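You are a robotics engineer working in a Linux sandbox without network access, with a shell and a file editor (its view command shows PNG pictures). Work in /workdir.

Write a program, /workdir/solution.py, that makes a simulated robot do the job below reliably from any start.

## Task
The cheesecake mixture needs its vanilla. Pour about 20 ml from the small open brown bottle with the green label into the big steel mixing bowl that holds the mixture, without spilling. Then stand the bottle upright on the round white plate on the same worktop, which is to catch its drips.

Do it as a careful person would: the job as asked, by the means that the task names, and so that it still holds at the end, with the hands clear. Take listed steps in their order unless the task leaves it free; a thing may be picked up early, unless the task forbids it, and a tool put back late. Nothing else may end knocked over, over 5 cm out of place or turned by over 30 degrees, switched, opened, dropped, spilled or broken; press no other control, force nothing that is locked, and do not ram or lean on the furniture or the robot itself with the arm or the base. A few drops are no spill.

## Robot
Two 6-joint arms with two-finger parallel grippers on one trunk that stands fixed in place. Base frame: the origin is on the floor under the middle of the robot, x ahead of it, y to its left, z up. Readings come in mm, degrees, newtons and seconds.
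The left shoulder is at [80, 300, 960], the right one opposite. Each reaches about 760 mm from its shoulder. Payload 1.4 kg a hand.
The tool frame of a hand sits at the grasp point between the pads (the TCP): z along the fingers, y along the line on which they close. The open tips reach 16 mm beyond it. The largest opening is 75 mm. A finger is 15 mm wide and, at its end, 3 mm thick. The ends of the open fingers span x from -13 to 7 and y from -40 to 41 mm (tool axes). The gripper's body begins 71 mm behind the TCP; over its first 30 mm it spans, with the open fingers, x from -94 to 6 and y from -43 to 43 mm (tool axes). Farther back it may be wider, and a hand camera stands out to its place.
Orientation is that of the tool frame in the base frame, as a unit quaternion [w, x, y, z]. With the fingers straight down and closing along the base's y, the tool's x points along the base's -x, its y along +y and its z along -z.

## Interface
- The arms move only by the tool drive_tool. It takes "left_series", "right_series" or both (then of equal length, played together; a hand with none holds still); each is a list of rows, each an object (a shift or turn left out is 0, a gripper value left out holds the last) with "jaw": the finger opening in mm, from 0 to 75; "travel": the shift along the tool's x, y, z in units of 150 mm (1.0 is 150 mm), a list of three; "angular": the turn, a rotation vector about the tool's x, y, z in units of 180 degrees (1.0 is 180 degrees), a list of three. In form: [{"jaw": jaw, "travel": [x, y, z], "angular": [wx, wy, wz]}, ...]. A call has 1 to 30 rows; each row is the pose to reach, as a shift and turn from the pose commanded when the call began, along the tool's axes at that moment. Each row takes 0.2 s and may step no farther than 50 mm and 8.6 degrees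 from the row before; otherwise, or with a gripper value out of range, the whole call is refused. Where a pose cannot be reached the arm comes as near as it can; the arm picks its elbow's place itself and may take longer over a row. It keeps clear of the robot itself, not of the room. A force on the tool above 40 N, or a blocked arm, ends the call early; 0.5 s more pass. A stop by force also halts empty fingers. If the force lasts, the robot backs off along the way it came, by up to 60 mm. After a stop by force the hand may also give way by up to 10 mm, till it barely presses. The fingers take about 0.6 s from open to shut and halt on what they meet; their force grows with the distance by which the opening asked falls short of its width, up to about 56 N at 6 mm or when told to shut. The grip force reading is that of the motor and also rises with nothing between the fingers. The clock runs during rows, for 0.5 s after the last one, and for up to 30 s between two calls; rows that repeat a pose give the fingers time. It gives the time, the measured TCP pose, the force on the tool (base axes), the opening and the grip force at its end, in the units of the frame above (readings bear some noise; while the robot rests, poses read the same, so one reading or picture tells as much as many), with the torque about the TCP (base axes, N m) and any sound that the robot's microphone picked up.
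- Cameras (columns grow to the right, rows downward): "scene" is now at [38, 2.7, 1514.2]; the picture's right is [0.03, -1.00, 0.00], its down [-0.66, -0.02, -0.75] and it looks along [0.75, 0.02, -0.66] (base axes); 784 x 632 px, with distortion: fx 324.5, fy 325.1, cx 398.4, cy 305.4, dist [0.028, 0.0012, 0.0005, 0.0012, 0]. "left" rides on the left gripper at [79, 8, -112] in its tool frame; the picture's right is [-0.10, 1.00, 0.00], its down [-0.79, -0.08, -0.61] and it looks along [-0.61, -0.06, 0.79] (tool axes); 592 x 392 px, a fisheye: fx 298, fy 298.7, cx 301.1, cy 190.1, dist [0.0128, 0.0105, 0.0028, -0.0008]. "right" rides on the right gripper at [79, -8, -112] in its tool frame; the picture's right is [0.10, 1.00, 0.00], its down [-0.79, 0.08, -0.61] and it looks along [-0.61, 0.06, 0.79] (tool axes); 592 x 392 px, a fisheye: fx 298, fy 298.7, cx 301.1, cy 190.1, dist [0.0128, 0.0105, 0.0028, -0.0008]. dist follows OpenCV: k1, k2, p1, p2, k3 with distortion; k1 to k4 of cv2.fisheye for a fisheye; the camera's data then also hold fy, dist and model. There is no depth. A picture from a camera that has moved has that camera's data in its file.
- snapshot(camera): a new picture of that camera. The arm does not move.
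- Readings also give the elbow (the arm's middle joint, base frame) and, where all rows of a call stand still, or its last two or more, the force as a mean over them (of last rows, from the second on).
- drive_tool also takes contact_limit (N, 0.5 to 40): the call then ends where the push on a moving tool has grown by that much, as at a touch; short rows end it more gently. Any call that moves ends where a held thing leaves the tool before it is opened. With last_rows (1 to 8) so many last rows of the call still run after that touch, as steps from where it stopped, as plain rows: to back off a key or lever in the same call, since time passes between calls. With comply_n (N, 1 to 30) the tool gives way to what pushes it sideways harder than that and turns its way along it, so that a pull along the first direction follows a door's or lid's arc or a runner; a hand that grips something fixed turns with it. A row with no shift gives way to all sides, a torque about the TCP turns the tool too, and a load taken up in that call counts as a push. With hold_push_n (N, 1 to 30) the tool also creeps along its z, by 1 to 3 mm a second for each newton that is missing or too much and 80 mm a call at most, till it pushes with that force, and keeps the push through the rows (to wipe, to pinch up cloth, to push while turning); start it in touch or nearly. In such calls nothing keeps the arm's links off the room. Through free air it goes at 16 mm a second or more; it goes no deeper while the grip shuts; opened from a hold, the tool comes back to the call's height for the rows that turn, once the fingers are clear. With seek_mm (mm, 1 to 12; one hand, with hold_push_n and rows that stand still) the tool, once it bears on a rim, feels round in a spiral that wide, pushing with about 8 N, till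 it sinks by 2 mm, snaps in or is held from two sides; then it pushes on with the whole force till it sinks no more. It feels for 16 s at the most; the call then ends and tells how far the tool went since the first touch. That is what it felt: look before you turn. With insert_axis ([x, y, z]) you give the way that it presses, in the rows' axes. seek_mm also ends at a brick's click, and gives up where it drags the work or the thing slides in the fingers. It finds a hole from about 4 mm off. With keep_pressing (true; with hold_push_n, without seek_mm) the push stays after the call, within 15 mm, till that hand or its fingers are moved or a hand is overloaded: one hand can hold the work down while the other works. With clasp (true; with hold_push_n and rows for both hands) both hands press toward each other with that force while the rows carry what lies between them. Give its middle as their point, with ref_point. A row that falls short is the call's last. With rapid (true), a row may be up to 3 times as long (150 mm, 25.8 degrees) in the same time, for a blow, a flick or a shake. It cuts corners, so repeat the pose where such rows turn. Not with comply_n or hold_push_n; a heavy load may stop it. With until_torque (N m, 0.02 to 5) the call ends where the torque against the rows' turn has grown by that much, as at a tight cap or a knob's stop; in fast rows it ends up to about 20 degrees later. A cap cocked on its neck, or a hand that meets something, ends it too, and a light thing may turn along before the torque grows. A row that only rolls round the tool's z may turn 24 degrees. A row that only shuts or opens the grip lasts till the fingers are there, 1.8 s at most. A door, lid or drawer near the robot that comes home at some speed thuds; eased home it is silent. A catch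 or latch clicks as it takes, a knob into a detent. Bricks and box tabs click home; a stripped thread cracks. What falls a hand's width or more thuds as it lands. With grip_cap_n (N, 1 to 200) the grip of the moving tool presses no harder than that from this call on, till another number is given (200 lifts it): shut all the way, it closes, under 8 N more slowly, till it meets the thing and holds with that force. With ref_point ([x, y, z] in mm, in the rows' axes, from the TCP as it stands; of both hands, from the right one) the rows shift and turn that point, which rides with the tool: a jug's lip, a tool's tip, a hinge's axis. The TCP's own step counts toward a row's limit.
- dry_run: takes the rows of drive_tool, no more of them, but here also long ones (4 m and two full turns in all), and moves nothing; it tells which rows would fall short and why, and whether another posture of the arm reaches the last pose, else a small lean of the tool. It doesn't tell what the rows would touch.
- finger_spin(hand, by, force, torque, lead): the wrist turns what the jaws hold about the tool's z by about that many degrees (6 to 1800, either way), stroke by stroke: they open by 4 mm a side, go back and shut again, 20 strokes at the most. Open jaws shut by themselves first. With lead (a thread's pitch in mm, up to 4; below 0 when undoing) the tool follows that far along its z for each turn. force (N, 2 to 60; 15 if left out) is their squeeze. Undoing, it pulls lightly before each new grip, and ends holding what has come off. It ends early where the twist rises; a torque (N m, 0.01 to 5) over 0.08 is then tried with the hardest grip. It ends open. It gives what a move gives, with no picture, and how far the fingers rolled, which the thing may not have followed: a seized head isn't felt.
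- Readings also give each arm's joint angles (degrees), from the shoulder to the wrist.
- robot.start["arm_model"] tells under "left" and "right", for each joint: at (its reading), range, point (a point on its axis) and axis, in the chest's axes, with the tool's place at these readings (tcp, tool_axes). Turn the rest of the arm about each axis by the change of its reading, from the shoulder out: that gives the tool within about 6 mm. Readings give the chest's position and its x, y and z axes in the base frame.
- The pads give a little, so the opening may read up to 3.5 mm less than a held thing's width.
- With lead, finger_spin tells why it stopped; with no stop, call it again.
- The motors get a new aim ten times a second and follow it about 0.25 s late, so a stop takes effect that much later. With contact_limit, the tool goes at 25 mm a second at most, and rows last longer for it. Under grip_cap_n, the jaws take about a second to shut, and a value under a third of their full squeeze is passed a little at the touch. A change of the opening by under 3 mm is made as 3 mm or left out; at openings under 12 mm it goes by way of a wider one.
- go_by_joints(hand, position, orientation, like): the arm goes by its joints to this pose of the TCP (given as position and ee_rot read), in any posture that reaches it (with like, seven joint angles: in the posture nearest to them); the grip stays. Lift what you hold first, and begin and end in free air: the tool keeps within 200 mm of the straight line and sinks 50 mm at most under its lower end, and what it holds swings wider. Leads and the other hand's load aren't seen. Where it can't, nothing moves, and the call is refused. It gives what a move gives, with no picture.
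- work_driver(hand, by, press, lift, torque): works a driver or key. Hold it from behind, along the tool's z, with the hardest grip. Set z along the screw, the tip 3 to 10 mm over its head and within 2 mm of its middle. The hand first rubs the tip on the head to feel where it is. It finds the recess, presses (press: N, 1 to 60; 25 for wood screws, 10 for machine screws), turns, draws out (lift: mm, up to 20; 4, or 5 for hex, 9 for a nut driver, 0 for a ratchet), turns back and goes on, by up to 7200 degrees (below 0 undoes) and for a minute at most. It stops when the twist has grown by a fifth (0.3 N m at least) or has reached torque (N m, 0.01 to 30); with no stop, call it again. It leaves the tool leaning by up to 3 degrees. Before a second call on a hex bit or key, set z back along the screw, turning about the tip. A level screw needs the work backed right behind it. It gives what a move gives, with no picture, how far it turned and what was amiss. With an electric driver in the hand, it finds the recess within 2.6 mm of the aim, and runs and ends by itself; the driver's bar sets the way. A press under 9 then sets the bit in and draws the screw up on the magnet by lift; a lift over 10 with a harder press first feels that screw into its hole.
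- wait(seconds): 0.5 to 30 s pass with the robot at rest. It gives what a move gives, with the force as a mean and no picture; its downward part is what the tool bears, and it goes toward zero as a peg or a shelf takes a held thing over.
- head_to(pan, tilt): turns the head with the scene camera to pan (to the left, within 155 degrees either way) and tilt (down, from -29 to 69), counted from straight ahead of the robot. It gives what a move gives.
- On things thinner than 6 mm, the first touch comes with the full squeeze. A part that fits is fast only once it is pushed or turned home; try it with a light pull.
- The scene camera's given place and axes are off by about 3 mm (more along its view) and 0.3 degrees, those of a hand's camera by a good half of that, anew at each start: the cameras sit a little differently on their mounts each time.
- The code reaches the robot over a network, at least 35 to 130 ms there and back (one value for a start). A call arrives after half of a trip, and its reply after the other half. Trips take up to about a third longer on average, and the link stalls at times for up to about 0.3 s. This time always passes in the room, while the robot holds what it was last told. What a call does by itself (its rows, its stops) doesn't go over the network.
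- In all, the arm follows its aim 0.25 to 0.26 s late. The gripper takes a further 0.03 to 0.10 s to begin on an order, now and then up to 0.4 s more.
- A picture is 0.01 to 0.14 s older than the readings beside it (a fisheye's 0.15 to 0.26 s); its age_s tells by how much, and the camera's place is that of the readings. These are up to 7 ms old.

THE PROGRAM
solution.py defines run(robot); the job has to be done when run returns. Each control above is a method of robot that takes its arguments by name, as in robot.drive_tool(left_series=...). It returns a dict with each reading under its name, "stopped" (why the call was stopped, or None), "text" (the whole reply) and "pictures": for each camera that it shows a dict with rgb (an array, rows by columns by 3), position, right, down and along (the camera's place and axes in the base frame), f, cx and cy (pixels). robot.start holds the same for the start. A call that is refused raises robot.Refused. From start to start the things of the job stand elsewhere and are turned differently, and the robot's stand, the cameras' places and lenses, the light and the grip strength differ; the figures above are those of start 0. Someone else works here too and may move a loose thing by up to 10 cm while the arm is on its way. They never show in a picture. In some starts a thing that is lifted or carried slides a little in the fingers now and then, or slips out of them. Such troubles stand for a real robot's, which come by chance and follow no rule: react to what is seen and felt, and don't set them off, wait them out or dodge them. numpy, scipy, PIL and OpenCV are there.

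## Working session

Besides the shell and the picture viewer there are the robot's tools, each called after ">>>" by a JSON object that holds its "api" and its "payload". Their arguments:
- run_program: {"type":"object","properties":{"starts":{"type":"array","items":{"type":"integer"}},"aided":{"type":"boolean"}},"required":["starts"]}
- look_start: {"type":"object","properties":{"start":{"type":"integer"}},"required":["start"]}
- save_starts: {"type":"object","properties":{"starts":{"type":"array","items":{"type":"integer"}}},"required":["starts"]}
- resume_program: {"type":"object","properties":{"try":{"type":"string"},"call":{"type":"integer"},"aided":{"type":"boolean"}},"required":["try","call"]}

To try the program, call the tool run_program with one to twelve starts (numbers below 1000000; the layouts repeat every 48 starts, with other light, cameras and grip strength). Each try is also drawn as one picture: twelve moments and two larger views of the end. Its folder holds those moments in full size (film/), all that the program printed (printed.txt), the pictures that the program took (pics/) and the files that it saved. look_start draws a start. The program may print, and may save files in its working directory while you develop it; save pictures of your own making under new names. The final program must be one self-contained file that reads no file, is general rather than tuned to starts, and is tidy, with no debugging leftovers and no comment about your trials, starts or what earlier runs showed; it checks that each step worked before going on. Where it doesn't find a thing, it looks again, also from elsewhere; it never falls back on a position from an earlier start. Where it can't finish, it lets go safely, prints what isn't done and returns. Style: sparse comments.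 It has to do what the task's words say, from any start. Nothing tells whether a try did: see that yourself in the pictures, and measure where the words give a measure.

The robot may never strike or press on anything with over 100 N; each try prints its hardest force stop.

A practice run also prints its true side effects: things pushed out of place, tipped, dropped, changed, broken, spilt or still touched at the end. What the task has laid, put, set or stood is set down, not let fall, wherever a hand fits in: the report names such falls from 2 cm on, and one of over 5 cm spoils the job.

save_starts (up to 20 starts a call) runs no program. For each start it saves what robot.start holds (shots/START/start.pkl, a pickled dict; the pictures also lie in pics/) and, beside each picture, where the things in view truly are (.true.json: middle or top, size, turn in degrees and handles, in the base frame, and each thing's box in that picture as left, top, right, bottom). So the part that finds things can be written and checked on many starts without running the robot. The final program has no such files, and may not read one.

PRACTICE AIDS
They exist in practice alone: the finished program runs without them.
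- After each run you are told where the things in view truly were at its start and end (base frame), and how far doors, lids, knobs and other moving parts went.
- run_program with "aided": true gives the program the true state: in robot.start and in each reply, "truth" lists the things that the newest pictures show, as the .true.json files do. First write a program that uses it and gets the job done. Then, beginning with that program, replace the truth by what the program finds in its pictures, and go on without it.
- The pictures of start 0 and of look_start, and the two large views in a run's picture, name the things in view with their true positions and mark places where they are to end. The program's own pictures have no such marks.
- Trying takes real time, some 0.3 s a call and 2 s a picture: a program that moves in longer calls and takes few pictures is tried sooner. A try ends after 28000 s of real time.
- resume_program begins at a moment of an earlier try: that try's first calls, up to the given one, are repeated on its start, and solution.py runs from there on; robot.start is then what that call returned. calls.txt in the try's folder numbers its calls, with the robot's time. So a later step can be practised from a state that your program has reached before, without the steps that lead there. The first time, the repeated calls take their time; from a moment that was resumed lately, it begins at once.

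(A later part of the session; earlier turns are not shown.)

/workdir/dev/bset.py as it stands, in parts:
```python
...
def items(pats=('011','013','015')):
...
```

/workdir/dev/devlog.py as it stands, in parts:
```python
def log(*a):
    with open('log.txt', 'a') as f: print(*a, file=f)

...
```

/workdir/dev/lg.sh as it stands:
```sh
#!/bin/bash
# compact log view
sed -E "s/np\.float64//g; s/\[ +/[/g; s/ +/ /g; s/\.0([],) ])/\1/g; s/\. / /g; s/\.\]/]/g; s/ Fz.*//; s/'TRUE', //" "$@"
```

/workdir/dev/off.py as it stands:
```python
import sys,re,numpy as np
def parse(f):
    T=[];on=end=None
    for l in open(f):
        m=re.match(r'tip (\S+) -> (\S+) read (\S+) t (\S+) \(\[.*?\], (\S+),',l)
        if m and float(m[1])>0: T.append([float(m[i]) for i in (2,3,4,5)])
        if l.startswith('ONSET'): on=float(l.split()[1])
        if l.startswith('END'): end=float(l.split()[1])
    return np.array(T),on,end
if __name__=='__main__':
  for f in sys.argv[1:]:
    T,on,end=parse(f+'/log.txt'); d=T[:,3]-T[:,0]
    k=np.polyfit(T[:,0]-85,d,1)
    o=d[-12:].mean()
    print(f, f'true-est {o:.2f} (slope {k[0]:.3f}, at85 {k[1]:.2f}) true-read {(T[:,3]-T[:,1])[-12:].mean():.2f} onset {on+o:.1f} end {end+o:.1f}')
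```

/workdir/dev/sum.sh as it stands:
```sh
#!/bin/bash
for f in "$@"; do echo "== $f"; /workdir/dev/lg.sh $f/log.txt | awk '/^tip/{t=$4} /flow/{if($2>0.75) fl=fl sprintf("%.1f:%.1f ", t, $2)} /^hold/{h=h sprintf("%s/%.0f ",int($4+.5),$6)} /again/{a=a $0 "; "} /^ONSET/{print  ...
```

>>> {"api": "run_program", "payload": {"starts": [1,2,3,5,9,12,20,43,56], "aided": true}}

```text
start 1: the program ran to its end; ended at 112 s after 114 calls; force stops 0; side effects: vanilla bottle tipped; spilled 58 ml or g; vanilla bottle is still touched; something was spilt; picture: runs/017_start1/film.png
truly, at the start (base frame, mm): vanilla extract bottle middle [549.0, 106.0, 962.0], turned -88.0 degrees; steel mixing bowl middle [685.0, 266.0, 973.0], turned -45.0 degrees; side plate middle [697.0, -187.0, 910.0], turned 126.0 degrees; hand mixer middle [463.0, 361.0, 1002.0], turned -26.0 degrees; beater middle [563.0, 294.0, 1057.0], turned 64.0 degrees; beater middle [579.0, 326.0, 1057.0], turned 64.0 degrees; front left ring key middle [678.0, 162.0, 903.0], slid to -0.0 (shut 0.0, open 2.0); back left ring key middle [697.0, 144.0, 903.0], slid to -0.0 (shut 0.0, open 2.0); front right ring key middle [715.0, 125.0, 903.0], slid to -0.0 (shut 0.0, open 2.0); back right ring key middle [733.0, 107.0, 903.0], slid to -0.0 (shut 0.0, open 2.0); right pan cupboard door middle [427.0, 321.0, 509.0], turned to 0.0 degrees (shut 0.0, open 92.0); hob minus key middle [759.0, 81.0, 903.0], slid to -0.0 (shut 0.0, open 2.0); bamboo chopping board middle [642.0, 542.0, 911.0], turned -47.0 degrees; hob plus key middle [779.0, 61.0, 903.0], slid to -0.0 (shut 0.0, open 2.0); strawberry middle [617.0, 589.0, 941.0], turned -25.0 degrees; top baking drawer middle [799.0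, -170.0, 756.0], slid to 0.0 (shut 0.0, open 380.0)
truly, at the end (base frame, mm): vanilla extract bottle middle [623.0, -36.0, 978.0], turned 42.0 degrees; steel mixing bowl middle [685.0, 266.0, 973.0], turned -45.0 degrees; side plate middle [697.0, -187.0, 910.0], turned 126.0 degrees; hob minus key middle [759.0, 81.0, 903.0], slid to -0.0 (shut 0.0, open 2.0); back right ring key middle [733.0, 107.0, 903.0], slid to -0.0 (shut 0.0, open 2.0); hob plus key middle [779.0, 61.0, 903.0], slid to -0.0 (shut 0.0, open 2.0); front right ring key middle [715.0, 125.0, 903.0], slid to -0.0 (shut 0.0, open 2.0); back left ring key middle [697.0, 144.0, 903.0], slid to -0.0 (shut 0.0, open 2.0); hob power key middle [805.0, 35.0, 903.0], slid to -0.0 (shut 0.0, open 2.0); front left ring key middle [678.0, 162.0, 903.0], slid to -0.0 (shut 0.0, open 2.0); black bottle cap middle [820.0, -113.0, 908.0], turned -45.0 degrees; top baking drawer middle [799.0, -170.0, 756.0], slid to 0.0 (shut 0.0, open 380.0); mixer cord middle [881.0, 151.0, 909.0]; beater middle [563.0, 294.0, 1057.0], turned 64.0 degrees; beater middle [579.0, 326.0, 1057.0], turned 64.0 degrees; measuring cup middle [1026.0, -100.0, 928.0], turned -80.0 degrees
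truly, parts that move: front left ring key slides from 0 (shut) to 2 (open) mm: -0 at the start, -0 to -0 on the way, -0 at the end; back left ring key slides from 0 (shut) to 2 (open) mm: -0 at the start, -0 to -0 on the way, -0 at the end; front right ring key slides from 0 (shut) to 2 (open) mm: -0 at the start, -0 to -0 on the way, -0 at the end; back right ring key slides from 0 (shut) to 2 (open) mm: -0 at the start, -0 to -0 on the way, -0 at the end; right pan cupboard door turns from 0 (shut) to 92 (open) degrees: 0 at the start, 0 to 0 on the way, 0 at the end; hob minus key slides from 0 (shut) to 2 (open) mm: -0 at the start, -0 to -0 on the way, -0 at the end; hob plus key slides from 0 (shut) to 2 (open) mm: -0 at the start, -0 to -0 on the way, -0 at the end; top baking drawer slides from 0 (shut) to 380 (open) mm: 0 at the start, 0 to 0 on the way, 0 at the end
The vanilla is poured and the bottle stands on the plate.

start 2: the program ran to its end; ended at 125 s after 159 calls; force stops 0; side effects: vanilla bottle tipped; spilled 36 ml or g; vanilla bottle is still touched; something was spilt; picture: runs/017_start2/film.png
truly, at the start (base frame, mm): vanilla extract bottle middle [581.0, 60.0, 962.0], turned -159.0 degrees; steel mixing bowl middle [685.0, 266.0, 973.0], turned -45.0 degrees; side plate middle [706.0, -228.0, 910.0], turned -146.0 degrees; hand mixer middle [463.0, 361.0, 1002.0], turned -26.0 degrees; beater middle [563.0, 294.0, 1057.0], turned 64.0 degrees; beater middle [579.0, 326.0, 1057.0], turned 64.0 degrees; front left ring key middle [678.0, 162.0, 903.0], slid to -0.0 (shut 0.0, open 2.0); back left ring key middle [697.0, 144.0, 903.0], slid to -0.0 (shut 0.0, open 2.0); front right ring key middle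 [715.0, 125.0, 903.0], slid to -0.0 (shut 0.0, open 2.0); right pan cupboard door middle [427.0, 321.0, 509.0], turned to 0.0 degrees (shut 0.0, open 92.0); bamboo chopping board middle [642.0, 542.0, 911.0], turned -47.0 degrees; strawberry middle [617.0, 589.0, 941.0], turned -25.0 degrees; top baking drawer middle [799.0, -170.0, 756.0], slid to 0.0 (shut 0.0, open 380.0)
truly, at the end (base frame, mm): vanilla extract bottle middle [579.0, -21.0, 1013.0], turned 156.0 degrees; steel mixing bowl middle [685.0, 266.0, 973.0], turned -45.0 degrees; side plate middle [706.0, -228.0, 910.0], turned -146.0 degrees; front right ring key middle [715.0, 125.0, 903.0], slid to -0.0 (shut 0.0, open 2.0); back right ring key middle [733.0, 107.0, 903.0], slid to -0.0 (shut 0.0, open 2.0); back left ring key middle [697.0, 144.0, 903.0], slid to -0.0 (shut 0.0, open 2.0); hob minus key middle [759.0, 81.0, 903.0], slid to -0.0 (shut 0.0, open 2.0); front left ring key middle [678.0, 162.0, 903.0], slid to -0.0 (shut 0.0, open 2.0); hob plus key middle [779.0, 61.0, 903.0], slid to -0.0 (shut 0.0, open 2.0); hob power key middle [805.0, 35.0, 903.0], slid to -0.0 (shut 0.0, open 2.0); black bottle cap middle [820.0, -113.0, 908.0], turned -45.0 degrees; beater middle [563.0, 294.0, 1057.0], turned 64.0 degrees; beater middle [579.0, 326.0, 1057.0], turned 64.0 degrees; top baking drawer middle [799.0, -170.0, 756.0], slid to 0.0 (shut 0.0, open 380.0); mixer cord middle [881.0, 151.0, 909.0]; hand mixer middle [463.0, 361.0, 1002.0], turned -26.0 degrees
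truly, parts that move: front left ring key slides from 0 (shut) to 2 (open) mm: -0 at the start, -0 to -0 on the way, -0 at the end; back left ring key slides from 0 (shut) to 2 (open) mm: -0 at the start, -0 to -0 on the way, -0 at the end; front right ring key slides from 0 (shut) to 2 (open) mm: -0 at the start, -0 to -0 on the way, -0 at the end; right pan cupboard door turns from 0 (shut) to 92 (open) degrees: 0 at the start, 0 to 0 on the way, 0 at the end; top baking drawer slides from 0 (shut) to 380 (open) mm: 0 at the start, 0 to 0 on the way, 0 at the end; back right ring key slides from 0 (shut) to 2 (open) mm: -0 at the start, -0 to -0 on the way, -0 at the end; hob minus key slides from 0 (shut) to 2 (open) mm: -0 at the start, -0 to -0 on the way, -0 at the end; hob plus key slides from 0 (shut) to 2 (open) mm: -0 at the start, -0 to -0 on the way, -0 at the end
The vanilla is poured and the bottle stands on the plate.

start 3: the program ran to its end; ended at 121 s after 150 calls; force stops 0; side effects: vanilla bottle tipped; spilled 40 ml or g; vanilla bottle is still touched; something was spilt; picture: runs/017_start3/film.png
truly, at the start (base frame, mm): vanilla extract bottle middle [648.0, -40.0, 962.0], turned 86.0 degrees; steel mixing bowl middle [649.0, 231.0, 973.0], turned -45.0 degrees; side plate middle [614.0, -225.0, 910.0], turned -42.0 degrees; mixer speed switch middle [368.0, 355.0, 1014.0], slid to -0.0 (shut 0.0, open 21.0); hand mixer middle [428.0, 326.0, 1002.0], turned -26.0 degrees; beater middle [528.0, 258.0, 1057.0], turned 64.0 degrees; beater middle [543.0, 291.0, 1057.0], turned 64.0 degrees; front left ring key middle [643.0, 127.0, 903.0], slid to -0.0 (shut 0.0, open 2.0); right pan cupboard door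 middle [391.0, 286.0, 509.0], turned to 0.0 degrees (shut 0.0, open 92.0); back left ring key middle [661.0, 108.0, 903.0], slid to -0.0 (shut 0.0, open 2.0); top baking drawer middle [764.0, -205.0, 756.0], slid to 0.0 (shut 0.0, open 380.0); bamboo chopping board middle [607.0, 507.0, 911.0], turned -47.0 degrees; front right ring key middle [680.0, 90.0, 903.0], slid to -0.0 (shut 0.0, open 2.0); black bottle cap middle [785.0, -148.0, 908.0], turned -45.0 degrees; strawberry middle [582.0, 554.0, 941.0], turned -25.0 degrees; back right ring key middle [698.0, 71.0, 903.0], slid to -0.0 (shut 0.0, open 2.0)
truly, at the end (base frame, mm): vanilla extract bottle middle [567.0, -62.0, 1007.0], turned -166.0 degrees; steel mixing bowl middle [649.0, 231.0, 973.0], turned -45.0 degrees; side plate middle [614.0, -225.0, 910.0], turned -42.0 degrees; back right ring key middle [698.0, 71.0, 903.0], slid to -0.0 (shut 0.0, open 2.0); front right ring key middle [680.0, 90.0, 903.0], slid to -0.0 (shut 0.0, open 2.0); hob minus key middle [724.0, 45.0, 903.0], slid to -0.0 (shut 0.0, open 2.0); back left ring key middle [661.0, 108.0, 903.0], slid to -0.0 (shut 0.0, open 2.0); hob plus key middle [744.0, 25.0, 903.0], slid to -0.0 (shut 0.0, open 2.0); front left ring key middle [643.0, 127.0, 903.0], slid to -0.0 (shut 0.0, open 2.0); hob power key middle [770.0, -1.0, 903.0], slid to -0.0 (shut 0.0, open 2.0); black bottle cap middle [785.0, -148.0, 908.0], turned -45.0 degrees; beater middle [528.0, 258.0, 1057.0], turned 64.0 degrees; top baking drawer middle [764.0, -205.0, 756.0], slid to 0.0 (shut 0.0, open 380.0); beater middle [543.0, 291.0, 1057.0], turned 64.0 degrees; mixer cord middle [846.0, 116.0, 909.0]; hand mixer middle [428.0, 326.0, 1002.0], turned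 -26.0 degrees
truly, parts that move: mixer speed switch slides from 0 (shut) to 21 (open) mm: -0 at the start, -0 to -0 on the way, -0 at the end; front left ring key slides from 0 (shut) to 2 (open) mm: -0 at the start, -0 to -0 on the way, -0 at the end; right pan cupboard door turns from 0 (shut) to 92 (open) degrees: 0 at the start, 0 to 0 on the way, 0 at the end; back left ring key slides from 0 (shut) to 2 (open) mm: -0 at the start, -0 to -0 on the way, -0 at the end; top baking drawer slides from 0 (shut) to 380 (open) mm: 0 at the start, 0 to 0 on the way, 0 at the end; front right ring key slides from 0 (shut) to 2 (open) mm: -0 at the start, -0 to -0 on the way, -0 at the end; back right ring key slides from 0 (shut) to 2 (open) mm: -0 at the start, -0 to -0 on the way, -0 at the end; hob minus key slides from 0 (shut) to 2 (open) mm: -0 at the start, -0 to -0 on the way, -0 at the end
The vanilla is poured and the bottle stands on the plate.

start 5: the program ran to its end; ended at 169 s after 217 calls; force stops 0; side effects: vanilla bottle tipped; spilled 25 ml or g; vanilla bottle is still touched; something was spilt; picture: runs/017_start5/film.png
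truly, at the start (base frame, mm): vanilla extract bottle middle [470.0, -83.0, 962.0], turned -130.0 degrees; steel mixing bowl middle [649.0, 231.0, 973.0], turned -45.0 degrees; side plate middle [626.0, -228.0, 910.0], turned -18.0 degrees; mixer speed switch middle [368.0, 355.0, 1014.0], slid to -0.0 (shut 0.0, open 21.0); hand mixer middle [428.0, 326.0, 1002.0], turned -26.0 degrees; beater middle [528.0, 258.0, 1057.0], turned 64.0 degrees; beater middle [543.0, 291.0, 1057.0], turned 64.0 degrees; front left ring key middle [643.0, 127.0, 903.0], slid to -0.0 (shut 0.0, open 2.0); back left ring key middle [661.0, 108.0, 903.0], slid to -0.0 (shut 0.0, open 2.0); right pan cupboard door middle [391.0, 286.0, 509.0], turned to 0.0 degrees (shut 0.0, open 92.0); top baking drawer middle [764.0, -205.0, 756.0], slid to 0.0 (shut 0.0, open 380.0); bamboo chopping board middle [607.0, 507.0, 911.0], turned -47.0 degrees; front right ring key middle [680.0, 90.0, 903.0], slid to -0.0 (shut 0.0, open 2.0); dessert glass middle [378.0, 653.0, 941.0], turned -45.0 degrees; black bottle cap middle [785.0, -148.0, 908.0], turned -45.0 degrees; strawberry middle [582.0, 554.0, 941.0], turned -25.0 degrees
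truly, at the end (base frame, mm): vanilla extract bottle middle [568.0, -62.0, 1006.0], turned 27.0 degrees; steel mixing bowl middle [649.0, 231.0, 973.0], turned -45.0 degrees; side plate middle [626.0, -228.0, 910.0], turned -18.0 degrees; back right ring key middle [698.0, 71.0, 903.0], slid to -0.0 (shut 0.0, open 2.0); front right ring key middle [680.0, 90.0, 903.0], slid to -0.0 (shut 0.0, open 2.0); hob minus key middle [724.0, 45.0, 903.0], slid to -0.0 (shut 0.0, open 2.0); back left ring key middle [661.0, 108.0, 903.0], slid to -0.0 (shut 0.0, open 2.0); hob plus key middle [744.0, 25.0, 903.0], slid to -0.0 (shut 0.0, open 2.0); front left ring key middle [643.0, 127.0, 903.0], slid to -0.0 (shut 0.0, open 2.0); hob power key middle [770.0, -1.0, 903.0], slid to -0.0 (shut 0.0, open 2.0); black bottle cap middle [785.0, -148.0, 908.0], turned -45.0 degrees; beater middle [528.0, 258.0, 1057.0], turned 64.0 degrees; top baking drawer middle [764.0, -205.0, 756.0], slid to 0.0 (shut 0.0, open 380.0); mixer cord middle [846.0, 116.0, 909.0]; beater middle [543.0, 291.0, 1057.0], turned 64.0 degrees; hand mixer middle [428.0, 326.0, 1002.0], turned -26.0 degrees
truly, parts that move: mixer speed switch slides from 0 (shut) to 21 (open) mm: -0 at the start, -0 to -0 on the way, -0 at the end; front left ring key slides from 0 (shut) to 2 (open) mm: -0 at the start, -0 to -0 on the way, -0 at the end; back left ring key slides from 0 (shut) to 2 (open) mm: -0 at the start, -0 to -0 on the way, -0 at the end; right pan cupboard door turns from 0 (shut) to 92 (open) degrees: 0 at the start, 0 to 0 on the way, 0 at the end; top baking drawer slides from 0 (shut) to 380 (open) mm: 0 at the start, 0 to 0 on the way, 0 at the end; front right ring key slides from 0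 (shut) to 2 (open) mm: -0 at the start, -0 to -0 on the way, -0 at the end; back right ring key slides from 0 (shut) to 2 (open) mm: -0 at the start, -0 to -0 on the way, -0 at the end; hob minus key slides from 0 (shut) to 2 (open) mm: -0 at the start, -0 to -0 on the way, -0 at the end
the bottle has slid too far in the fingers to be poured from; trying again
The vanilla is poured and the bottle stands on the plate.

start 9: the program ran to its end; ended at 133 s after 152 calls; force stops 0; side effects: vanilla bottle tipped; spilled 46 ml or g; vanilla bottle is still touched; something was spilt; picture: runs/017_start9/film.png
truly, at the start (base frame, mm): vanilla extract bottle middle [586.0, -47.0, 962.0], turned 159.0 degrees; steel mixing bowl middle [685.0, 266.0, 973.0], turned -45.0 degrees; side plate middle [668.0, -209.0, 910.0], turned 130.0 degrees; hand mixer middle [463.0, 361.0, 1002.0], turned -26.0 degrees; beater middle [563.0, 294.0, 1057.0], turned 64.0 degrees; beater middle [579.0, 326.0, 1057.0], turned 64.0 degrees; front left ring key middle [678.0, 162.0, 903.0], slid to -0.0 (shut 0.0, open 2.0); back left ring key middle [697.0, 144.0, 903.0], slid to -0.0 (shut 0.0, open 2.0); front right ring key middle [715.0, 125.0, 903.0], slid to -0.0 (shut 0.0, open 2.0); back right ring key middle [733.0, 107.0, 903.0], slid to -0.0 (shut 0.0, open 2.0); right pan cupboard door middle [427.0, 321.0, 509.0], turned to 0.0 degrees (shut 0.0, open 92.0); hob minus key middle [759.0, 81.0, 903.0], slid to -0.0 (shut 0.0, open 2.0); bamboo chopping board middle [642.0, 542.0, 911.0], turned -47.0 degrees; hob plus key middle [779.0, 61.0, 903.0], slid to -0.0 (shut 0.0, open 2.0); strawberry middle [617.0, 589.0, 941.0], turned -25.0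 degrees; top baking drawer middle [799.0, -170.0, 756.0], slid to 0.0 (shut 0.0, open 380.0)
truly, at the end (base frame, mm): vanilla extract bottle middle [600.0, -33.0, 1008.0], turned 151.0 degrees; steel mixing bowl middle [685.0, 266.0, 973.0], turned -45.0 degrees; side plate middle [668.0, -209.0, 910.0], turned 130.0 degrees; back right ring key middle [733.0, 107.0, 903.0], slid to -0.0 (shut 0.0, open 2.0); front right ring key middle [715.0, 125.0, 903.0], slid to -0.0 (shut 0.0, open 2.0); hob minus key middle [759.0, 81.0, 903.0], slid to -0.0 (shut 0.0, open 2.0); back left ring key middle [697.0, 144.0, 903.0], slid to -0.0 (shut 0.0, open 2.0); hob plus key middle [779.0, 61.0, 903.0], slid to -0.0 (shut 0.0, open 2.0); front left ring key middle [678.0, 162.0, 903.0], slid to -0.0 (shut 0.0, open 2.0); hob power key middle [805.0, 35.0, 903.0], slid to -0.0 (shut 0.0, open 2.0); black bottle cap middle [820.0, -113.0, 908.0], turned -45.0 degrees; beater middle [563.0, 294.0, 1057.0], turned 64.0 degrees; top baking drawer middle [799.0, -170.0, 756.0], slid to 0.0 (shut 0.0, open 380.0); beater middle [579.0, 326.0, 1057.0], turned 64.0 degrees; mixer cord middle [881.0, 151.0, 909.0]; hand mixer middle [463.0, 361.0, 1002.0], turned -26.0 degrees
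truly, parts that move: front left ring key slides from 0 (shut) to 2 (open) mm: -0 at the start, -0 to -0 on the way, -0 at the end; back left ring key slides from 0 (shut) to 2 (open) mm: -0 at the start, -0 to -0 on the way, -0 at the end; front right ring key slides from 0 (shut) to 2 (open) mm: -0 at the start, -0 to -0 on the way, -0 at the end; back right ring key slides from 0 (shut) to 2 (open) mm: -0 at the start, -0 to -0 on the way, -0 at the end; right pan cupboard door turns from 0 (shut) to 92 (open) degrees: 0 at the start, 0 to 0 on the way, 0 at the end; hob minus key slides from 0 (shut) to 2 (open) mm: -0 at the start, -0 to -0 on the way, -0 at the end; hob plus key slides from 0 (shut) to 2 (open) mm: -0 at the start, -0 to -0 on the way, -0 at the end; top baking drawer slides from 0 (shut) to 380 (open) mm: 0 at the start, 0 to 0 on the way, 0 at the end
The vanilla is poured and the bottle stands on the plate.

start 12: the program ran to its end; ended at 124 s after 168 calls; force stops 0; side effects: vanilla bottle tipped; spilled 30 ml or g; vanilla bottle is still touched; something was spilt; picture: runs/017_start12/film.png
truly, at the start (base frame, mm): vanilla extract bottle middle [563.0, 55.0, 962.0], turned 173.0 degrees; steel mixing bowl middle [720.0, 302.0, 973.0], turned -45.0 degrees; side plate middle [692.0, -132.0, 910.0], turned -152.0 degrees; mixer speed switch middle [438.0, 425.0, 1014.0], slid to -0.0 (shut 0.0, open 21.0); hand mixer middle [498.0, 397.0, 1002.0], turned -26.0 degrees; beater eject button middle [444.0, 423.0, 1062.0], slid to -0.0 (shut 0.0, open 5.0); beater middle [599.0, 329.0, 1057.0], turned 64.0 degrees; beater middle [614.0, 361.0, 1057.0], turned 64.0 degrees; right pan cupboard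 door middle [462.0, 357.0, 509.0], turned to 0.0 degrees (shut 0.0, open 92.0); front left ring key middle [713.0, 197.0, 903.0], slid to -0.0 (shut 0.0, open 2.0); back left ring key middle [732.0, 179.0, 903.0], slid to -0.0 (shut 0.0, open 2.0); dessert glass middle [449.0, 723.0, 941.0], turned -45.0 degrees
truly, at the end (base frame, mm): vanilla extract bottle middle [641.0, 10.0, 1015.0], turned 148.0 degrees; steel mixing bowl middle [720.0, 302.0, 973.0], turned -45.0 degrees; side plate middle [692.0, -132.0, 910.0], turned -152.0 degrees; back right ring key middle [769.0, 142.0, 903.0], slid to -0.0 (shut 0.0, open 2.0); hob minus key middle [795.0, 116.0, 903.0], slid to -0.0 (shut 0.0, open 2.0); front right ring key middle [750.0, 161.0, 903.0], slid to -0.0 (shut 0.0, open 2.0); hob plus key middle [815.0, 96.0, 903.0], slid to -0.0 (shut 0.0, open 2.0); back left ring key middle [732.0, 179.0, 903.0], slid to -0.0 (shut 0.0, open 2.0); front left ring key middle [713.0, 197.0, 903.0], slid to -0.0 (shut 0.0, open 2.0); hob power key middle [841.0, 70.0, 903.0], slid to -0.0 (shut 0.0, open 2.0); black bottle cap middle [856.0, -78.0, 908.0], turned -45.0 degrees; beater middle [599.0, 329.0, 1057.0], turned 64.0 degrees; beater middle [614.0, 361.0, 1057.0], turned 64.0 degrees; mixer cord middle [916.0, 187.0, 909.0]; top baking drawer middle [835.0, -134.0, 756.0], slid to 0.0 (shut 0.0, open 380.0); hand mixer middle [498.0, 397.0, 1002.0], turned -26.0 degrees
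truly, parts that move: mixer speed switch slides from 0 (shut) to 21 (open) mm: -0 at the start, -0 to -0 on the way, -0 at the end; beater eject button slides from 0 (shut) to 5 (open) mm: -0 at the start, -0 to -0 on the way, -0 at the end; right pan cupboard door turns from 0 (shut) to 92 (open) degrees: 0 at the start, 0 to 0 on the way, 0 at the end; front left ring key slides from 0 (shut) to 2 (open) mm: -0 at the start, -0 to -0 on the way, -0 at the end; back left ring key slides from 0 (shut) to 2 (open) mm: -0 at the start, -0 to -0 on the way, -0 at the end; front right ring key slides from 0 (shut) to 2 (open) mm: -0 at the start, -0 to -0 on the way, -0 at the end; back right ring key slides from 0 (shut) to 2 (open) mm: -0 at the start, -0 to -0 on the way, -0 at the end; hob minus key slides from 0 (shut) to 2 (open) mm: -0 at the start, -0 to -0 on the way, -0 at the end
The vanilla is poured and the bottle stands on the plate.

start 20: the program ran to its end; ended at 115 s after 149 calls; force stops 0; side effects: vanilla bottle tipped; spilled 39 ml or g; vanilla bottle is still touched; something was spilt; picture: runs/017_start20/film.png
truly, at the start (base frame, mm): vanilla extract bottle middle [508.0, 127.0, 962.0], turned -21.0 degrees; steel mixing bowl middle [649.0, 302.0, 973.0], turned -45.0 degrees; side plate middle [571.0, -61.0, 910.0], turned 22.0 degrees; mixer speed switch middle [368.0, 425.0, 1014.0], slid to -0.0 (shut 0.0, open 21.0); hand mixer middle [428.0, 397.0, 1002.0], turned -26.0 degrees; beater middle [528.0, 329.0, 1057.0], turned 64.0 degrees; beater middle [543.0, 361.0, 1057.0], turned 64.0 degrees; front left ring key middle [643.0, 197.0, 903.0], slid to -0.0 (shut 0.0, open 2.0); back left ring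 key middle [661.0, 179.0, 903.0], slid to -0.0 (shut 0.0, open 2.0); right pan cupboard door middle [391.0, 357.0, 509.0], turned to 0.0 degrees (shut 0.0, open 92.0); front right ring key middle [680.0, 161.0, 903.0], slid to -0.0 (shut 0.0, open 2.0); bamboo chopping board middle [607.0, 577.0, 911.0], turned -47.0 degrees; back right ring key middle [698.0, 142.0, 903.0], slid to -0.0 (shut 0.0, open 2.0); top baking drawer middle [764.0, -134.0, 756.0], slid to 0.0 (shut 0.0, open 380.0); strawberry middle [582.0, 624.0, 941.0], turned -25.0 degrees; black bottle cap middle [785.0, -78.0, 908.0], turned -45.0 degrees
truly, at the end (base frame, mm): vanilla extract bottle middle [575.0, 1.0, 998.0], turned -17.0 degrees; steel mixing bowl middle [649.0, 302.0, 973.0], turned -45.0 degrees; side plate middle [571.0, -61.0, 910.0], turned 22.0 degrees; back right ring key middle [698.0, 142.0, 903.0], slid to -0.0 (shut 0.0, open 2.0); hob minus key middle [724.0, 116.0, 903.0], slid to -0.0 (shut 0.0, open 2.0); front right ring key middle [680.0, 161.0, 903.0], slid to -0.0 (shut 0.0, open 2.0); hob plus key middle [744.0, 96.0, 903.0], slid to -0.0 (shut 0.0, open 2.0); back left ring key middle [661.0, 179.0, 903.0], slid to -0.0 (shut 0.0, open 2.0); hob power key middle [770.0, 70.0, 903.0], slid to -0.0 (shut 0.0, open 2.0); front left ring key middle [643.0, 197.0, 903.0], slid to -0.0 (shut 0.0, open 2.0); black bottle cap middle [785.0, -78.0, 908.0], turned -45.0 degrees; beater middle [528.0, 329.0, 1057.0], turned 64.0 degrees; top baking drawer middle [764.0, -134.0, 756.0], slid to 0.0 (shut 0.0, open 380.0); mixer cord middle [846.0, 187.0, 909.0]; beater middle [543.0, 361.0, 1057.0], turned 64.0 degrees; hand mixer middle [428.0, 397.0, 1002.0], turned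 -26.0 degrees
truly, parts that move: mixer speed switch slides from 0 (shut) to 21 (open) mm: -0 at the start, -0 to -0 on the way, -0 at the end; front left ring key slides from 0 (shut) to 2 (open) mm: -0 at the start, -0 to -0 on the way, -0 at the end; back left ring key slides from 0 (shut) to 2 (open) mm: -0 at the start, -0 to -0 on the way, -0 at the end; right pan cupboard door turns from 0 (shut) to 92 (open) degrees: 0 at the start, 0 to 0 on the way, 0 at the end; front right ring key slides from 0 (shut) to 2 (open) mm: -0 at the start, -0 to -0 on the way, -0 at the end; back right ring key slides from 0 (shut) to 2 (open) mm: -0 at the start, -0 to -0 on the way, -0 at the end; top baking drawer slides from 0 (shut) to 380 (open) mm: 0 at the start, 0 to 0 on the way, 0 at the end; hob minus key slides from 0 (shut) to 2 (open) mm: -0 at the start, -0 to -0 on the way, -0 at the end
The vanilla is poured and the bottle stands on the plate.

start 43: the program ran to its end; ended at 169 s after 165 calls; force stops 0; side effects: vanilla bottle tipped; spilled 67 ml or g; vanilla bottle is still touched; something was spilt; picture: runs/017_start43/film.png
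truly, at the start (base frame, mm): vanilla extract bottle middle [667.0, 1.0, 962.0], turned -100.0 degrees; steel mixing bowl middle [685.0, 266.0, 973.0], turned -45.0 degrees; side plate middle [704.0, -246.0, 910.0], turned 30.0 degrees; hand mixer middle [463.0, 361.0, 1002.0], turned -26.0 degrees; beater middle [563.0, 294.0, 1057.0], turned 64.0 degrees; beater middle [579.0, 326.0, 1057.0], turned 64.0 degrees; front left ring key middle [678.0, 162.0, 903.0], slid to -0.0 (shut 0.0, open 2.0); back left ring key middle [697.0, 144.0, 903.0], slid to -0.0 (shut 0.0, open 2.0); front right ring key middle [715.0, 125.0, 903.0], slid to -0.0 (shut 0.0, open 2.0); back right ring key middle [733.0, 107.0, 903.0], slid to -0.0 (shut 0.0, open 2.0); right pan cupboard door middle [427.0, 321.0, 509.0], turned to 0.0 degrees (shut 0.0, open 92.0); hob minus key middle [759.0, 81.0, 903.0], slid to -0.0 (shut 0.0, open 2.0); bamboo chopping board middle [642.0, 542.0, 911.0], turned -47.0 degrees; hob plus key middle [779.0, 61.0, 903.0], slid to -0.0 (shut 0.0, open 2.0); strawberry middle [617.0, 589.0, 941.0], turned -25.0 degrees; top baking drawer middle [799.0, -170.0, 756.0], slid to 0.0 (shut 0.0, open 380.0)
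truly, at the end (base frame, mm): vanilla extract bottle middle [617.0, -29.0, 1012.0], turned 27.0 degrees; steel mixing bowl middle [685.0, 266.0, 973.0], turned -45.0 degrees; side plate middle [704.0, -246.0, 910.0], turned 30.0 degrees; back right ring key middle [733.0, 107.0, 903.0], slid to -0.0 (shut 0.0, open 2.0); hob minus key middle [759.0, 81.0, 903.0], slid to -0.0 (shut 0.0, open 2.0); front right ring key middle [715.0, 125.0, 903.0], slid to -0.0 (shut 0.0, open 2.0); hob plus key middle [779.0, 61.0, 903.0], slid to -0.0 (shut 0.0, open 2.0); back left ring key middle [697.0, 144.0, 903.0], slid to -0.0 (shut 0.0, open 2.0); hob power key middle [805.0, 35.0, 903.0], slid to -0.0 (shut 0.0, open 2.0); front left ring key middle [678.0, 162.0, 903.0], slid to -0.0 (shut 0.0, open 2.0); black bottle cap middle [820.0, -113.0, 908.0], turned -45.0 degrees; beater middle [563.0, 294.0, 1057.0], turned 64.0 degrees; mixer cord middle [881.0, 151.0, 909.0]; top baking drawer middle [799.0, -170.0, 756.0], slid to 0.0 (shut 0.0, open 380.0); beater middle [579.0, 326.0, 1057.0], turned 64.0 degrees; hand mixer middle [463.0, 361.0, 1002.0], turned -26.0 degrees
truly, parts that move: front left ring key slides from 0 (shut) to 2 (open) mm: -0 at the start, -0 to -0 on the way, -0 at the end; back left ring key slides from 0 (shut) to 2 (open) mm: -0 at the start, -0 to -0 on the way, -0 at the end; front right ring key slides from 0 (shut) to 2 (open) mm: -0 at the start, -0 to -0 on the way, -0 at the end; back right ring key slides from 0 (shut) to 2 (open) mm: -0 at the start, -0 to -0 on the way, -0 at the end; right pan cupboard door turns from 0 (shut) to 92 (open) degrees: 0 at the start, 0 to 0 on the way, 0 at the end; hob minus key slides from 0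 (shut) to 2 (open) mm: -0 at the start, -0 to -0 on the way, -0 at the end; hob plus key slides from 0 (shut) to 2 (open) mm: -0 at the start, -0 to -0 on the way, -0 at the end; top baking drawer slides from 0 (shut) to 380 (open) mm: 0 at the start, 0 to 0 on the way, 0 at the end
the bowl is not where it stood; trying again
The vanilla is poured and the bottle stands on the plate.

start 56: the program ran to its end; ended at 133 s after 135 calls; force stops 0; side effects: vanilla bottle tipped; spilled 61 ml or g; vanilla bottle is still touched; something was spilt; picture: runs/017_start56/film.png
truly, at the start (base frame, mm): vanilla extract bottle middle [540.0, -59.0, 962.0], turned -81.0 degrees; steel mixing bowl middle [649.0, 231.0, 973.0], turned -45.0 degrees; side plate middle [638.0, -232.0, 910.0], turned 125.0 degrees; mixer speed switch middle [368.0, 355.0, 1014.0], slid to -0.0 (shut 0.0, open 21.0); hand mixer middle [428.0, 326.0, 1002.0], turned -26.0 degrees; beater middle [528.0, 258.0, 1057.0], turned 64.0 degrees; beater middle [543.0, 291.0, 1057.0], turned 64.0 degrees; front left ring key middle [643.0, 127.0, 903.0], slid to -0.0 (shut 0.0, open 2.0); back left ring key middle [661.0, 108.0, 903.0], slid to -0.0 (shut 0.0, open 2.0); right pan cupboard door middle [391.0, 286.0, 509.0], turned to 0.0 degrees (shut 0.0, open 92.0); top baking drawer middle [764.0, -205.0, 756.0], slid to 0.0 (shut 0.0, open 380.0); bamboo chopping board middle [607.0, 507.0, 911.0], turned -47.0 degrees; front right ring key middle [680.0, 90.0, 903.0], slid to -0.0 (shut 0.0, open 2.0); dessert glass middle [378.0, 653.0, 941.0], turned -45.0 degrees; black bottle cap middle [785.0, -148.0, 908.0], turned -45.0 degrees; strawberry middle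 [582.0, 554.0, 941.0], turned -25.0 degrees
truly, at the end (base frame, mm): vanilla extract bottle middle [567.0, -70.0, 1017.0], turned 1.0 degrees; steel mixing bowl middle [649.0, 231.0, 973.0], turned -45.0 degrees; side plate middle [638.0, -232.0, 910.0], turned 125.0 degrees; back right ring key middle [698.0, 71.0, 903.0], slid to -0.0 (shut 0.0, open 2.0); front right ring key middle [680.0, 90.0, 903.0], slid to -0.0 (shut 0.0, open 2.0); hob minus key middle [724.0, 45.0, 903.0], slid to -0.0 (shut 0.0, open 2.0); back left ring key middle [661.0, 108.0, 903.0], slid to -0.0 (shut 0.0, open 2.0); hob plus key middle [744.0, 25.0, 903.0], slid to -0.0 (shut 0.0, open 2.0); front left ring key middle [643.0, 127.0, 903.0], slid to -0.0 (shut 0.0, open 2.0); hob power key middle [770.0, -1.0, 903.0], slid to -0.0 (shut 0.0, open 2.0); black bottle cap middle [785.0, -148.0, 908.0], turned -45.0 degrees; beater middle [528.0, 258.0, 1057.0], turned 64.0 degrees; beater middle [543.0, 291.0, 1057.0], turned 64.0 degrees; mixer cord middle [846.0, 116.0, 909.0]; top baking drawer middle [764.0, -205.0, 756.0], slid to 0.0 (shut 0.0, open 380.0); hand mixer middle [428.0, 326.0, 1002.0], turned -26.0 degrees
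truly, parts that move: mixer speed switch slides from 0 (shut) to 21 (open) mm: -0 at the start, -0 to -0 on the way, -0 at the end; front left ring key slides from 0 (shut) to 2 (open) mm: -0 at the start, -0 to -0 on the way, -0 at the end; back left ring key slides from 0 (shut) to 2 (open) mm: -0 at the start, -0 to -0 on the way, -0 at the end; right pan cupboard door turns from 0 (shut) to 92 (open) degrees: 0 at the start, 0 to 0 on the way, 0 at the end; top baking drawer slides from 0 (shut) to 380 (open) mm: 0 at the start, 0 to 0 on the way, 0 at the end; front right ring key slides from 0 (shut) to 2 (open) mm: -0 at the start, -0 to -0 on the way, -0 at the end; back right ring key slides from 0 (shut) to 2 (open) mm: -0 at the start, -0 to -0 on the way, -0 at the end; hob minus key slides from 0 (shut) to 2 (open) mm: -0 at the start, -0 to -0 on the way, -0 at the end
the bottle slipped from the fingers; trying again
The vanilla is poured and the bottle stands on the plate.
```

```bash
cd /workdir && dev/sum.sh runs/017_start* | cut -c1-260; python3 dev/off.py runs/017_start*
```

```text
== runs/017_start1
 84.3:1.9 84.9:1.2 ONSET 83.96 error -2.02 fill 78.2
 END 87.35 goal 87.39 left 58.4 71.9
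 51/28 52/28 51/29 51/29 52/29 
 bowl again [-0 -20 141] 0.53; 
== runs/017_start12
 86.4:2.0 87.1:2.9 ONSET 86.15 error 0.51 fill 52.1
 END 91.92 goal 91.77 left 31.7 83.6
 49/27 49/28 49/28 48/26 49/26 
 bowl again [-14 -9 135] 0.58; 
== runs/017_start2
 85.0:2.9 85.4:1.5 ONSET 84.7 error 1.17 fill 55.8
 END 90.2 goal 89.85 left 34.7 84.9
 ODD ['left hand out of reach,approached as far as the arm can: row 4 (row 4: the arm is stretched; short by 9 mm and 0 degrees)']
 51/26 51/27 48/28 51/27 51/29 
 bowl again [-12 3 125] 0.6; 
== runs/017_start20
 86.0:2.0 86.4:1.9 ONSET 85.78 error -0.68 fill 59.6
 END 90.54 goal 90.52 left 39.5 74.5
 50/26 50/26 50/26 50/26 50/26 
 bowl again [3 -9 148] 0.69; 
== runs/017_start3
 82.9:1.4 83.4:1.4 ONSET 82.59 error 2.16 fill 61.4
 END 87.2 goal 87.17 left 41.3 80.8
 51/26 50/28 51/28 51/28 51/28 
 bowl again [-6 2 126] 0.69; 
== runs/017_start43
 LOST the bowl is not where it stood ([682,144,1155],66,1100) | t 30.3 p [678 142 1168] gap 47.2
 83.8:2.1 84.4:1.6 ONSET 83.44 error -2.32 fill 83.9
 END 86.63 goal 86.6 left 63.8 128.3
 53/25 53/26 53/27 53/26 53/27 53/26 51/26 51/25 51/27 53/27 52/27 
 bowl again [52 18 137] 0.65; bowl again [50 16 138] 0.63; 
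== runs/017_start5
 LOST the bottle has slid too far in the fingers to be poured from ([464,-73,979],2,917) | t 18.5 p [469 -81 1003] gap 44.9
 89.2:4.1 89.5:4.6 ONSET 88.76 error -1.49 fill 49.4
 END 94.84 goal 94.78 left 29.2 127.3
 51/27 77/28 77/29 51/28 51/28 51/27 52/27 52/29 
 bowl again [-9 6 148] 0.69; 
== runs/017_start56
 ODD ['stopped in row 5 (left hand): the held thing left the tool; the commanded pose is now the measured one']
 LOST the bottle slipped from the fingers ([544,-65,962],0,900) | t 22.5 p [536 -60 1126] gap 0
 83.7:3.1 84.3:1.4 ONSET 83.38 error -2.47 fill 85.5
 END 86.6 goal 86.47 left 64.8 91.4
 51/27 51/28 50/28 49/29 49/29 56/33 56/33 
 bowl again [-7 1 142] 0.68; 
== runs/017_start9
 84.1:2.0 85.2:1.6 ONSET 83.62 error 0.38 fill 65.5
 END 88.29 goal 87.85 left 43.8 91.8
 53/25 53/29 55/28 53/28 51/29 
 bowl again [-13 -6 140] 0.61; 
runs/017_start1 true-est -1.98 (slope -0.014, at85 -2.00) true-read -8.48 onset 82.0 end 85.4
runs/017_start12 true-est -0.05 (slope 0.001, at85 -0.01) true-read 0.04 onset 86.1 end 91.9
runs/017_start2 true-est 0.57 (slope 0.004, at85 0.63) true-read -0.05 onset 85.3 end 90.8
runs/017_start20 true-est -0.46 (slope 0.028, at85 -0.51) true-read -1.59 onset 85.3 end 90.1
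runs/017_start3 true-est 2.60 (slope 0.015, at85 2.62) true-read -2.01 onset 85.2 end 89.8
runs/017_start43 true-est -2.17 (slope 0.013, at85 -2.13) true-read -1.17 onset 81.3 end 84.5
runs/017_start5 true-est -1.49 (slope -0.004, at85 -1.49) true-read -2.97 onset 87.3 end 93.3
runs/017_start56 true-est -0.76 (slope 0.026, at85 -0.67) true-read -0.71 onset 82.6 end 85.8
runs/017_start9 true-est -0.05 (slope 0.016, at85 -0.10) true-read 1.22 onset 83.6 end 88.2
```

```bash
cd /workdir
cat > dev/cap.py <<'E'
import sys; sys.path.insert(0,'/workdir/dev')
from off import *
REM={'011':{2:47,3:40,9:52,12:41,20:44,43:55},'013':{1:49,2:41,9:47,12:31,20:37,43:56},'017':{1:58,2:36,3:40,5:25,9:46,12:30,20:39,43:67,56:61}}
FILL={1:72,2:62,3:61,8:70,9:68,12:56,20:59,43:77,56:75,5:0}
rows=[]
for r,d in REM.items():
    for s,rem in d.items():
        T,on,end=parse(f'/workdir/runs/{r}_start{s}/log.txt'); o=(T[:,3]-T[:,0])[-12:].mean()
        end=end or T[-1,0]
        rows.append((end+o,rem,(on or 0)+o,FILL[s],r,s,T[-1,2]-T[np.argmin(abs(T[:,0]-on)),2]))
for e,rem,on,f,r,s,dt in sorted(rows): print(f'{r} s{s:<3} end {e:.1f} rem {rem} model {65.5*np.exp((84-e)/11.6):.1f} | onset {on:.1f} fill {f} model {65.5*np.exp((84-on)/11.6):.1f} dt {dt:.1f}')
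E
python3 dev/cap.py; for s in 1 43 56; do grep -A3 -B8 '^ONSET' runs/017_start$s/log.txt | cut -c1-110; grep -B3 '^END' runs/017_start$s/log.txt | cut -c1-110; done
```

```text
017 s43  end 84.5 rem 67 model 62.9 | onset 81.3 fill 77 model 82.9 dt 8.7
017 s1   end 85.4 rem 58 model 58.2 | onset 82.0 fill 72 model 78.0 dt 9.0
017 s56  end 85.8 rem 61 model 55.9 | onset 82.6 fill 75 model 73.8 dt 7.6
011 s43  end 86.3 rem 55 model 53.5 | onset 82.6 fill 77 model 73.7 dt 4.8
013 s43  end 86.9 rem 56 model 51.0 | onset 82.9 fill 77 model 72.2 dt 10.6
013 s1   end 87.2 rem 49 model 49.6 | onset 83.1 fill 72 model 71.1 dt 16.8
011 s9   end 87.6 rem 52 model 48.2 | onset 84.3 fill 68 model 63.9 dt 5.0
017 s9   end 88.2 rem 46 model 45.4 | onset 83.6 fill 68 model 68.0 dt 10.7
011 s2   end 88.5 rem 47 model 44.3 | onset 85.0 fill 62 model 60.0 dt 4.3
011 s20  end 89.0 rem 44 model 42.6 | onset 85.6 fill 59 model 57.1 dt 4.0
013 s9   end 89.1 rem 47 model 42.3 | onset 84.4 fill 68 model 63.4 dt 17.0
013 s2   end 89.6 rem 41 model 40.5 | onset 84.5 fill 62 model 62.5 dt 11.1
017 s3   end 89.8 rem 40 model 39.7 | onset 85.2 fill 61 model 59.1 dt 9.1
011 s12  end 89.8 rem 41 model 39.7 | onset 86.2 fill 56 model 54.3 dt 6.8
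011 s3   end 90.0 rem 40 model 39.0 | onset 86.8 fill 61 model 51.3 dt 4.3
017 s20  end 90.1 rem 39 model 38.8 | onset 85.3 fill 59 model 58.5 dt 9.1
013 s20  end 90.2 rem 37 model 38.3 | onset 85.2 fill 59 model 59.1 dt 10.8
017 s2   end 90.8 rem 36 model 36.5 | onset 85.3 fill 62 model 58.7 dt 9.1
013 s12  end 91.8 rem 31 model 33.5 | onset 86.2 fill 56 model 54.3 dt 10.6
017 s12  end 91.9 rem 30 model 33.2 | onset 86.1 fill 56 model 54.7 dt 8.7
017 s5   end 93.3 rem 25 model 29.3 | onset 87.3 fill 0 model 49.4 dt 12.3
tip 0.55 -> 83.16 read 89.66 t 53.9 ([687.0, 129.0, 1165.0], 81, 1125.0)
  flow 0.48 of 5 4.3 2.2 4.0
tip 0.55 -> 83.57 read 90.05 t 56.3 ([687.0, 129.0, 1165.0], 82, 1126.0)
  flow 0.44 of 5 3.9 1.9 4.0
tip 0.55 -> 84.35 read 90.81 t 58.8 ([687.0, 129.0, 1167.0], 83, 1128.0)
  flow 1.85 of 5 16.2 2.0 4.0
tip 0.55 -> 84.94 read 91.44 t 61.2 ([688.0, 129.0, 1168.0], 83, 1130.0)
  flow 1.19 of 5 10.4 1.5 4.0
ONSET 83.96 error -2.02 fill 78.2
tip 1.20 -> 86.38 read 92.86 t 63.7 ([688.0, 129.0, 1170.0], 84, 1134.0)
tip 1.01 -> 87.35 read 93.83 t 65.3 ([689.0, 129.0, 1171.0], 85, 1136.0)
END 87.35 goal 87.39 left 58.4 71.9
ONSET 83.96 error -2.02 fill 78.2
tip 1.20 -> 86.38 read 92.86 t 63.7 ([688.0, 129.0, 1170.0], 84, 1134.0)
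tip 1.01 -> 87.35 read 93.83 t 65.3 ([689.0, 129.0, 1171.0], 85, 1136.0)
END 87.35 goal 87.39 left 58.4 71.9
tip 0.55 -> 82.59 read 81.60 t 110.6 ([684.0, 136.0, 1176.0], 80, 1133.0)
  flow 0.29 of 5 1.9 2.1 2.6
tip 0.55 -> 83.14 read 82.14 t 113.0 ([684.0, 135.0, 1176.0], 81, 1134.0)
  flow 0.38 of 5 2.3 1.8 2.6
tip 0.55 -> 83.75 read 82.75 t 115.3 ([684.0, 135.0, 1176.0], 82, 1135.0)
  flow 2.15 of 5 12.7 1.8 2.6
tip 0.55 -> 84.40 read 83.39 t 117.7 ([684.0, 135.0, 1177.0], 82, 1136.0)
  flow 1.59 of 5 11.6 2.4 2.6
ONSET 83.44 error -2.32 fill 83.9
tip 1.20 -> 85.51 read 84.51 t 120.0 ([685.0, 135.0, 1179.0], 83, 1139.0)
tip 1.09 -> 86.63 read 85.64 t 121.7 ([684.0, 135.0, 1180.0], 85, 1141.0)
END 86.63 goal 86.6 left 63.8 128.3
ONSET 83.44 error -2.32 fill 83.9
tip 1.20 -> 85.51 read 84.51 t 120.0 ([685.0, 135.0, 1179.0], 83, 1139.0)
tip 1.09 -> 86.63 read 85.64 t 121.7 ([684.0, 135.0, 1180.0], 85, 1141.0)
END 86.63 goal 86.6 left 63.8 128.3
tip 0.55 -> 82.50 read 82.44 t 75.2 ([635.0, 107.0, 1164.0], 82, 1123.0)
  flow 0.38 of 5 1.9 1.2 2.3
tip 0.55 -> 83.09 read 83.04 t 77.3 ([636.0, 107.0, 1165.0], 82, 1125.0)
  flow 0.37 of 5 1.9 1.1 2.3
tip 0.55 -> 83.67 read 83.62 t 79.3 ([636.0, 107.0, 1166.0], 83, 1127.0)
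  flow 3.12 of 5 17.1 1.5 2.3
tip 0.55 -> 84.31 read 84.26 t 81.3 ([636.0, 108.0, 1166.0], 84, 1128.0)
  flow 1.44 of 5 7.4 1.2 2.3
ONSET 83.38 error -2.47 fill 85.5
tip 1.20 -> 85.31 read 85.26 t 83.3 ([636.0, 107.0, 1167.0], 85, 1130.0)
tip 1.16 -> 86.69 read 86.63 t 84.9 ([637.0, 106.0, 1169.0], 86, 1133.0)
END 86.6 goal 86.47 left 64.8 91.4
ONSET 83.38 error -2.47 fill 85.5
tip 1.20 -> 85.31 read 85.26 t 83.3 ([636.0, 107.0, 1167.0], 85, 1130.0)
tip 1.16 -> 86.69 read 86.63 t 84.9 ([637.0, 106.0, 1169.0], 86, 1133.0)
END 86.6 goal 86.47 left 64.8 91.4
```

```bash
cd /workdir && cat > dev/onset_view.py <<'E'
import sys,glob,json,numpy as np,cv2
rows=[]
for d in sys.argv[1:]:
    js=[j for j in sorted(glob.glob(d+'/pics/*_left.json')) if not j.endswith('true.json')]
    n=[int(j.split('/')[-1][:3]) for j in js]
    groups=[[js[0]]]
    for a,b,j in zip(n,n[1:],js[1:]):
        if b==a+1: groups[-1].append(j)
        else: groups.append([j])
    groups=[g for g in groups if len(g)>=5][-4:]
    row=[]
    for g in groups:
        F=np.array([cv2.imread(j[:-4]+'png') for j in g[-5:]],np.float32); F*=F.mean()/F.mean((1,2,3))[:,None,None,None]
        m=np.median(F,0); dv=np.abs(F-m).max(0).mean(-1)
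        row.append(np.clip(dv*5,0,255)[150:392,380:592,None].repeat(3,2))
    row.append(F[np.abs(F-m)[:,200:350,430:592].max((1,2,3)).argmax()][150:392,380:592])
    rows.append(np.hstack(row))
cv2.imwrite('/workdir/dev/z.png',np.vstack(rows).astype(np.uint8))
E
python3 dev/onset_view.py runs/017_start{1,43,56,12}
```

```text
(no output)
```

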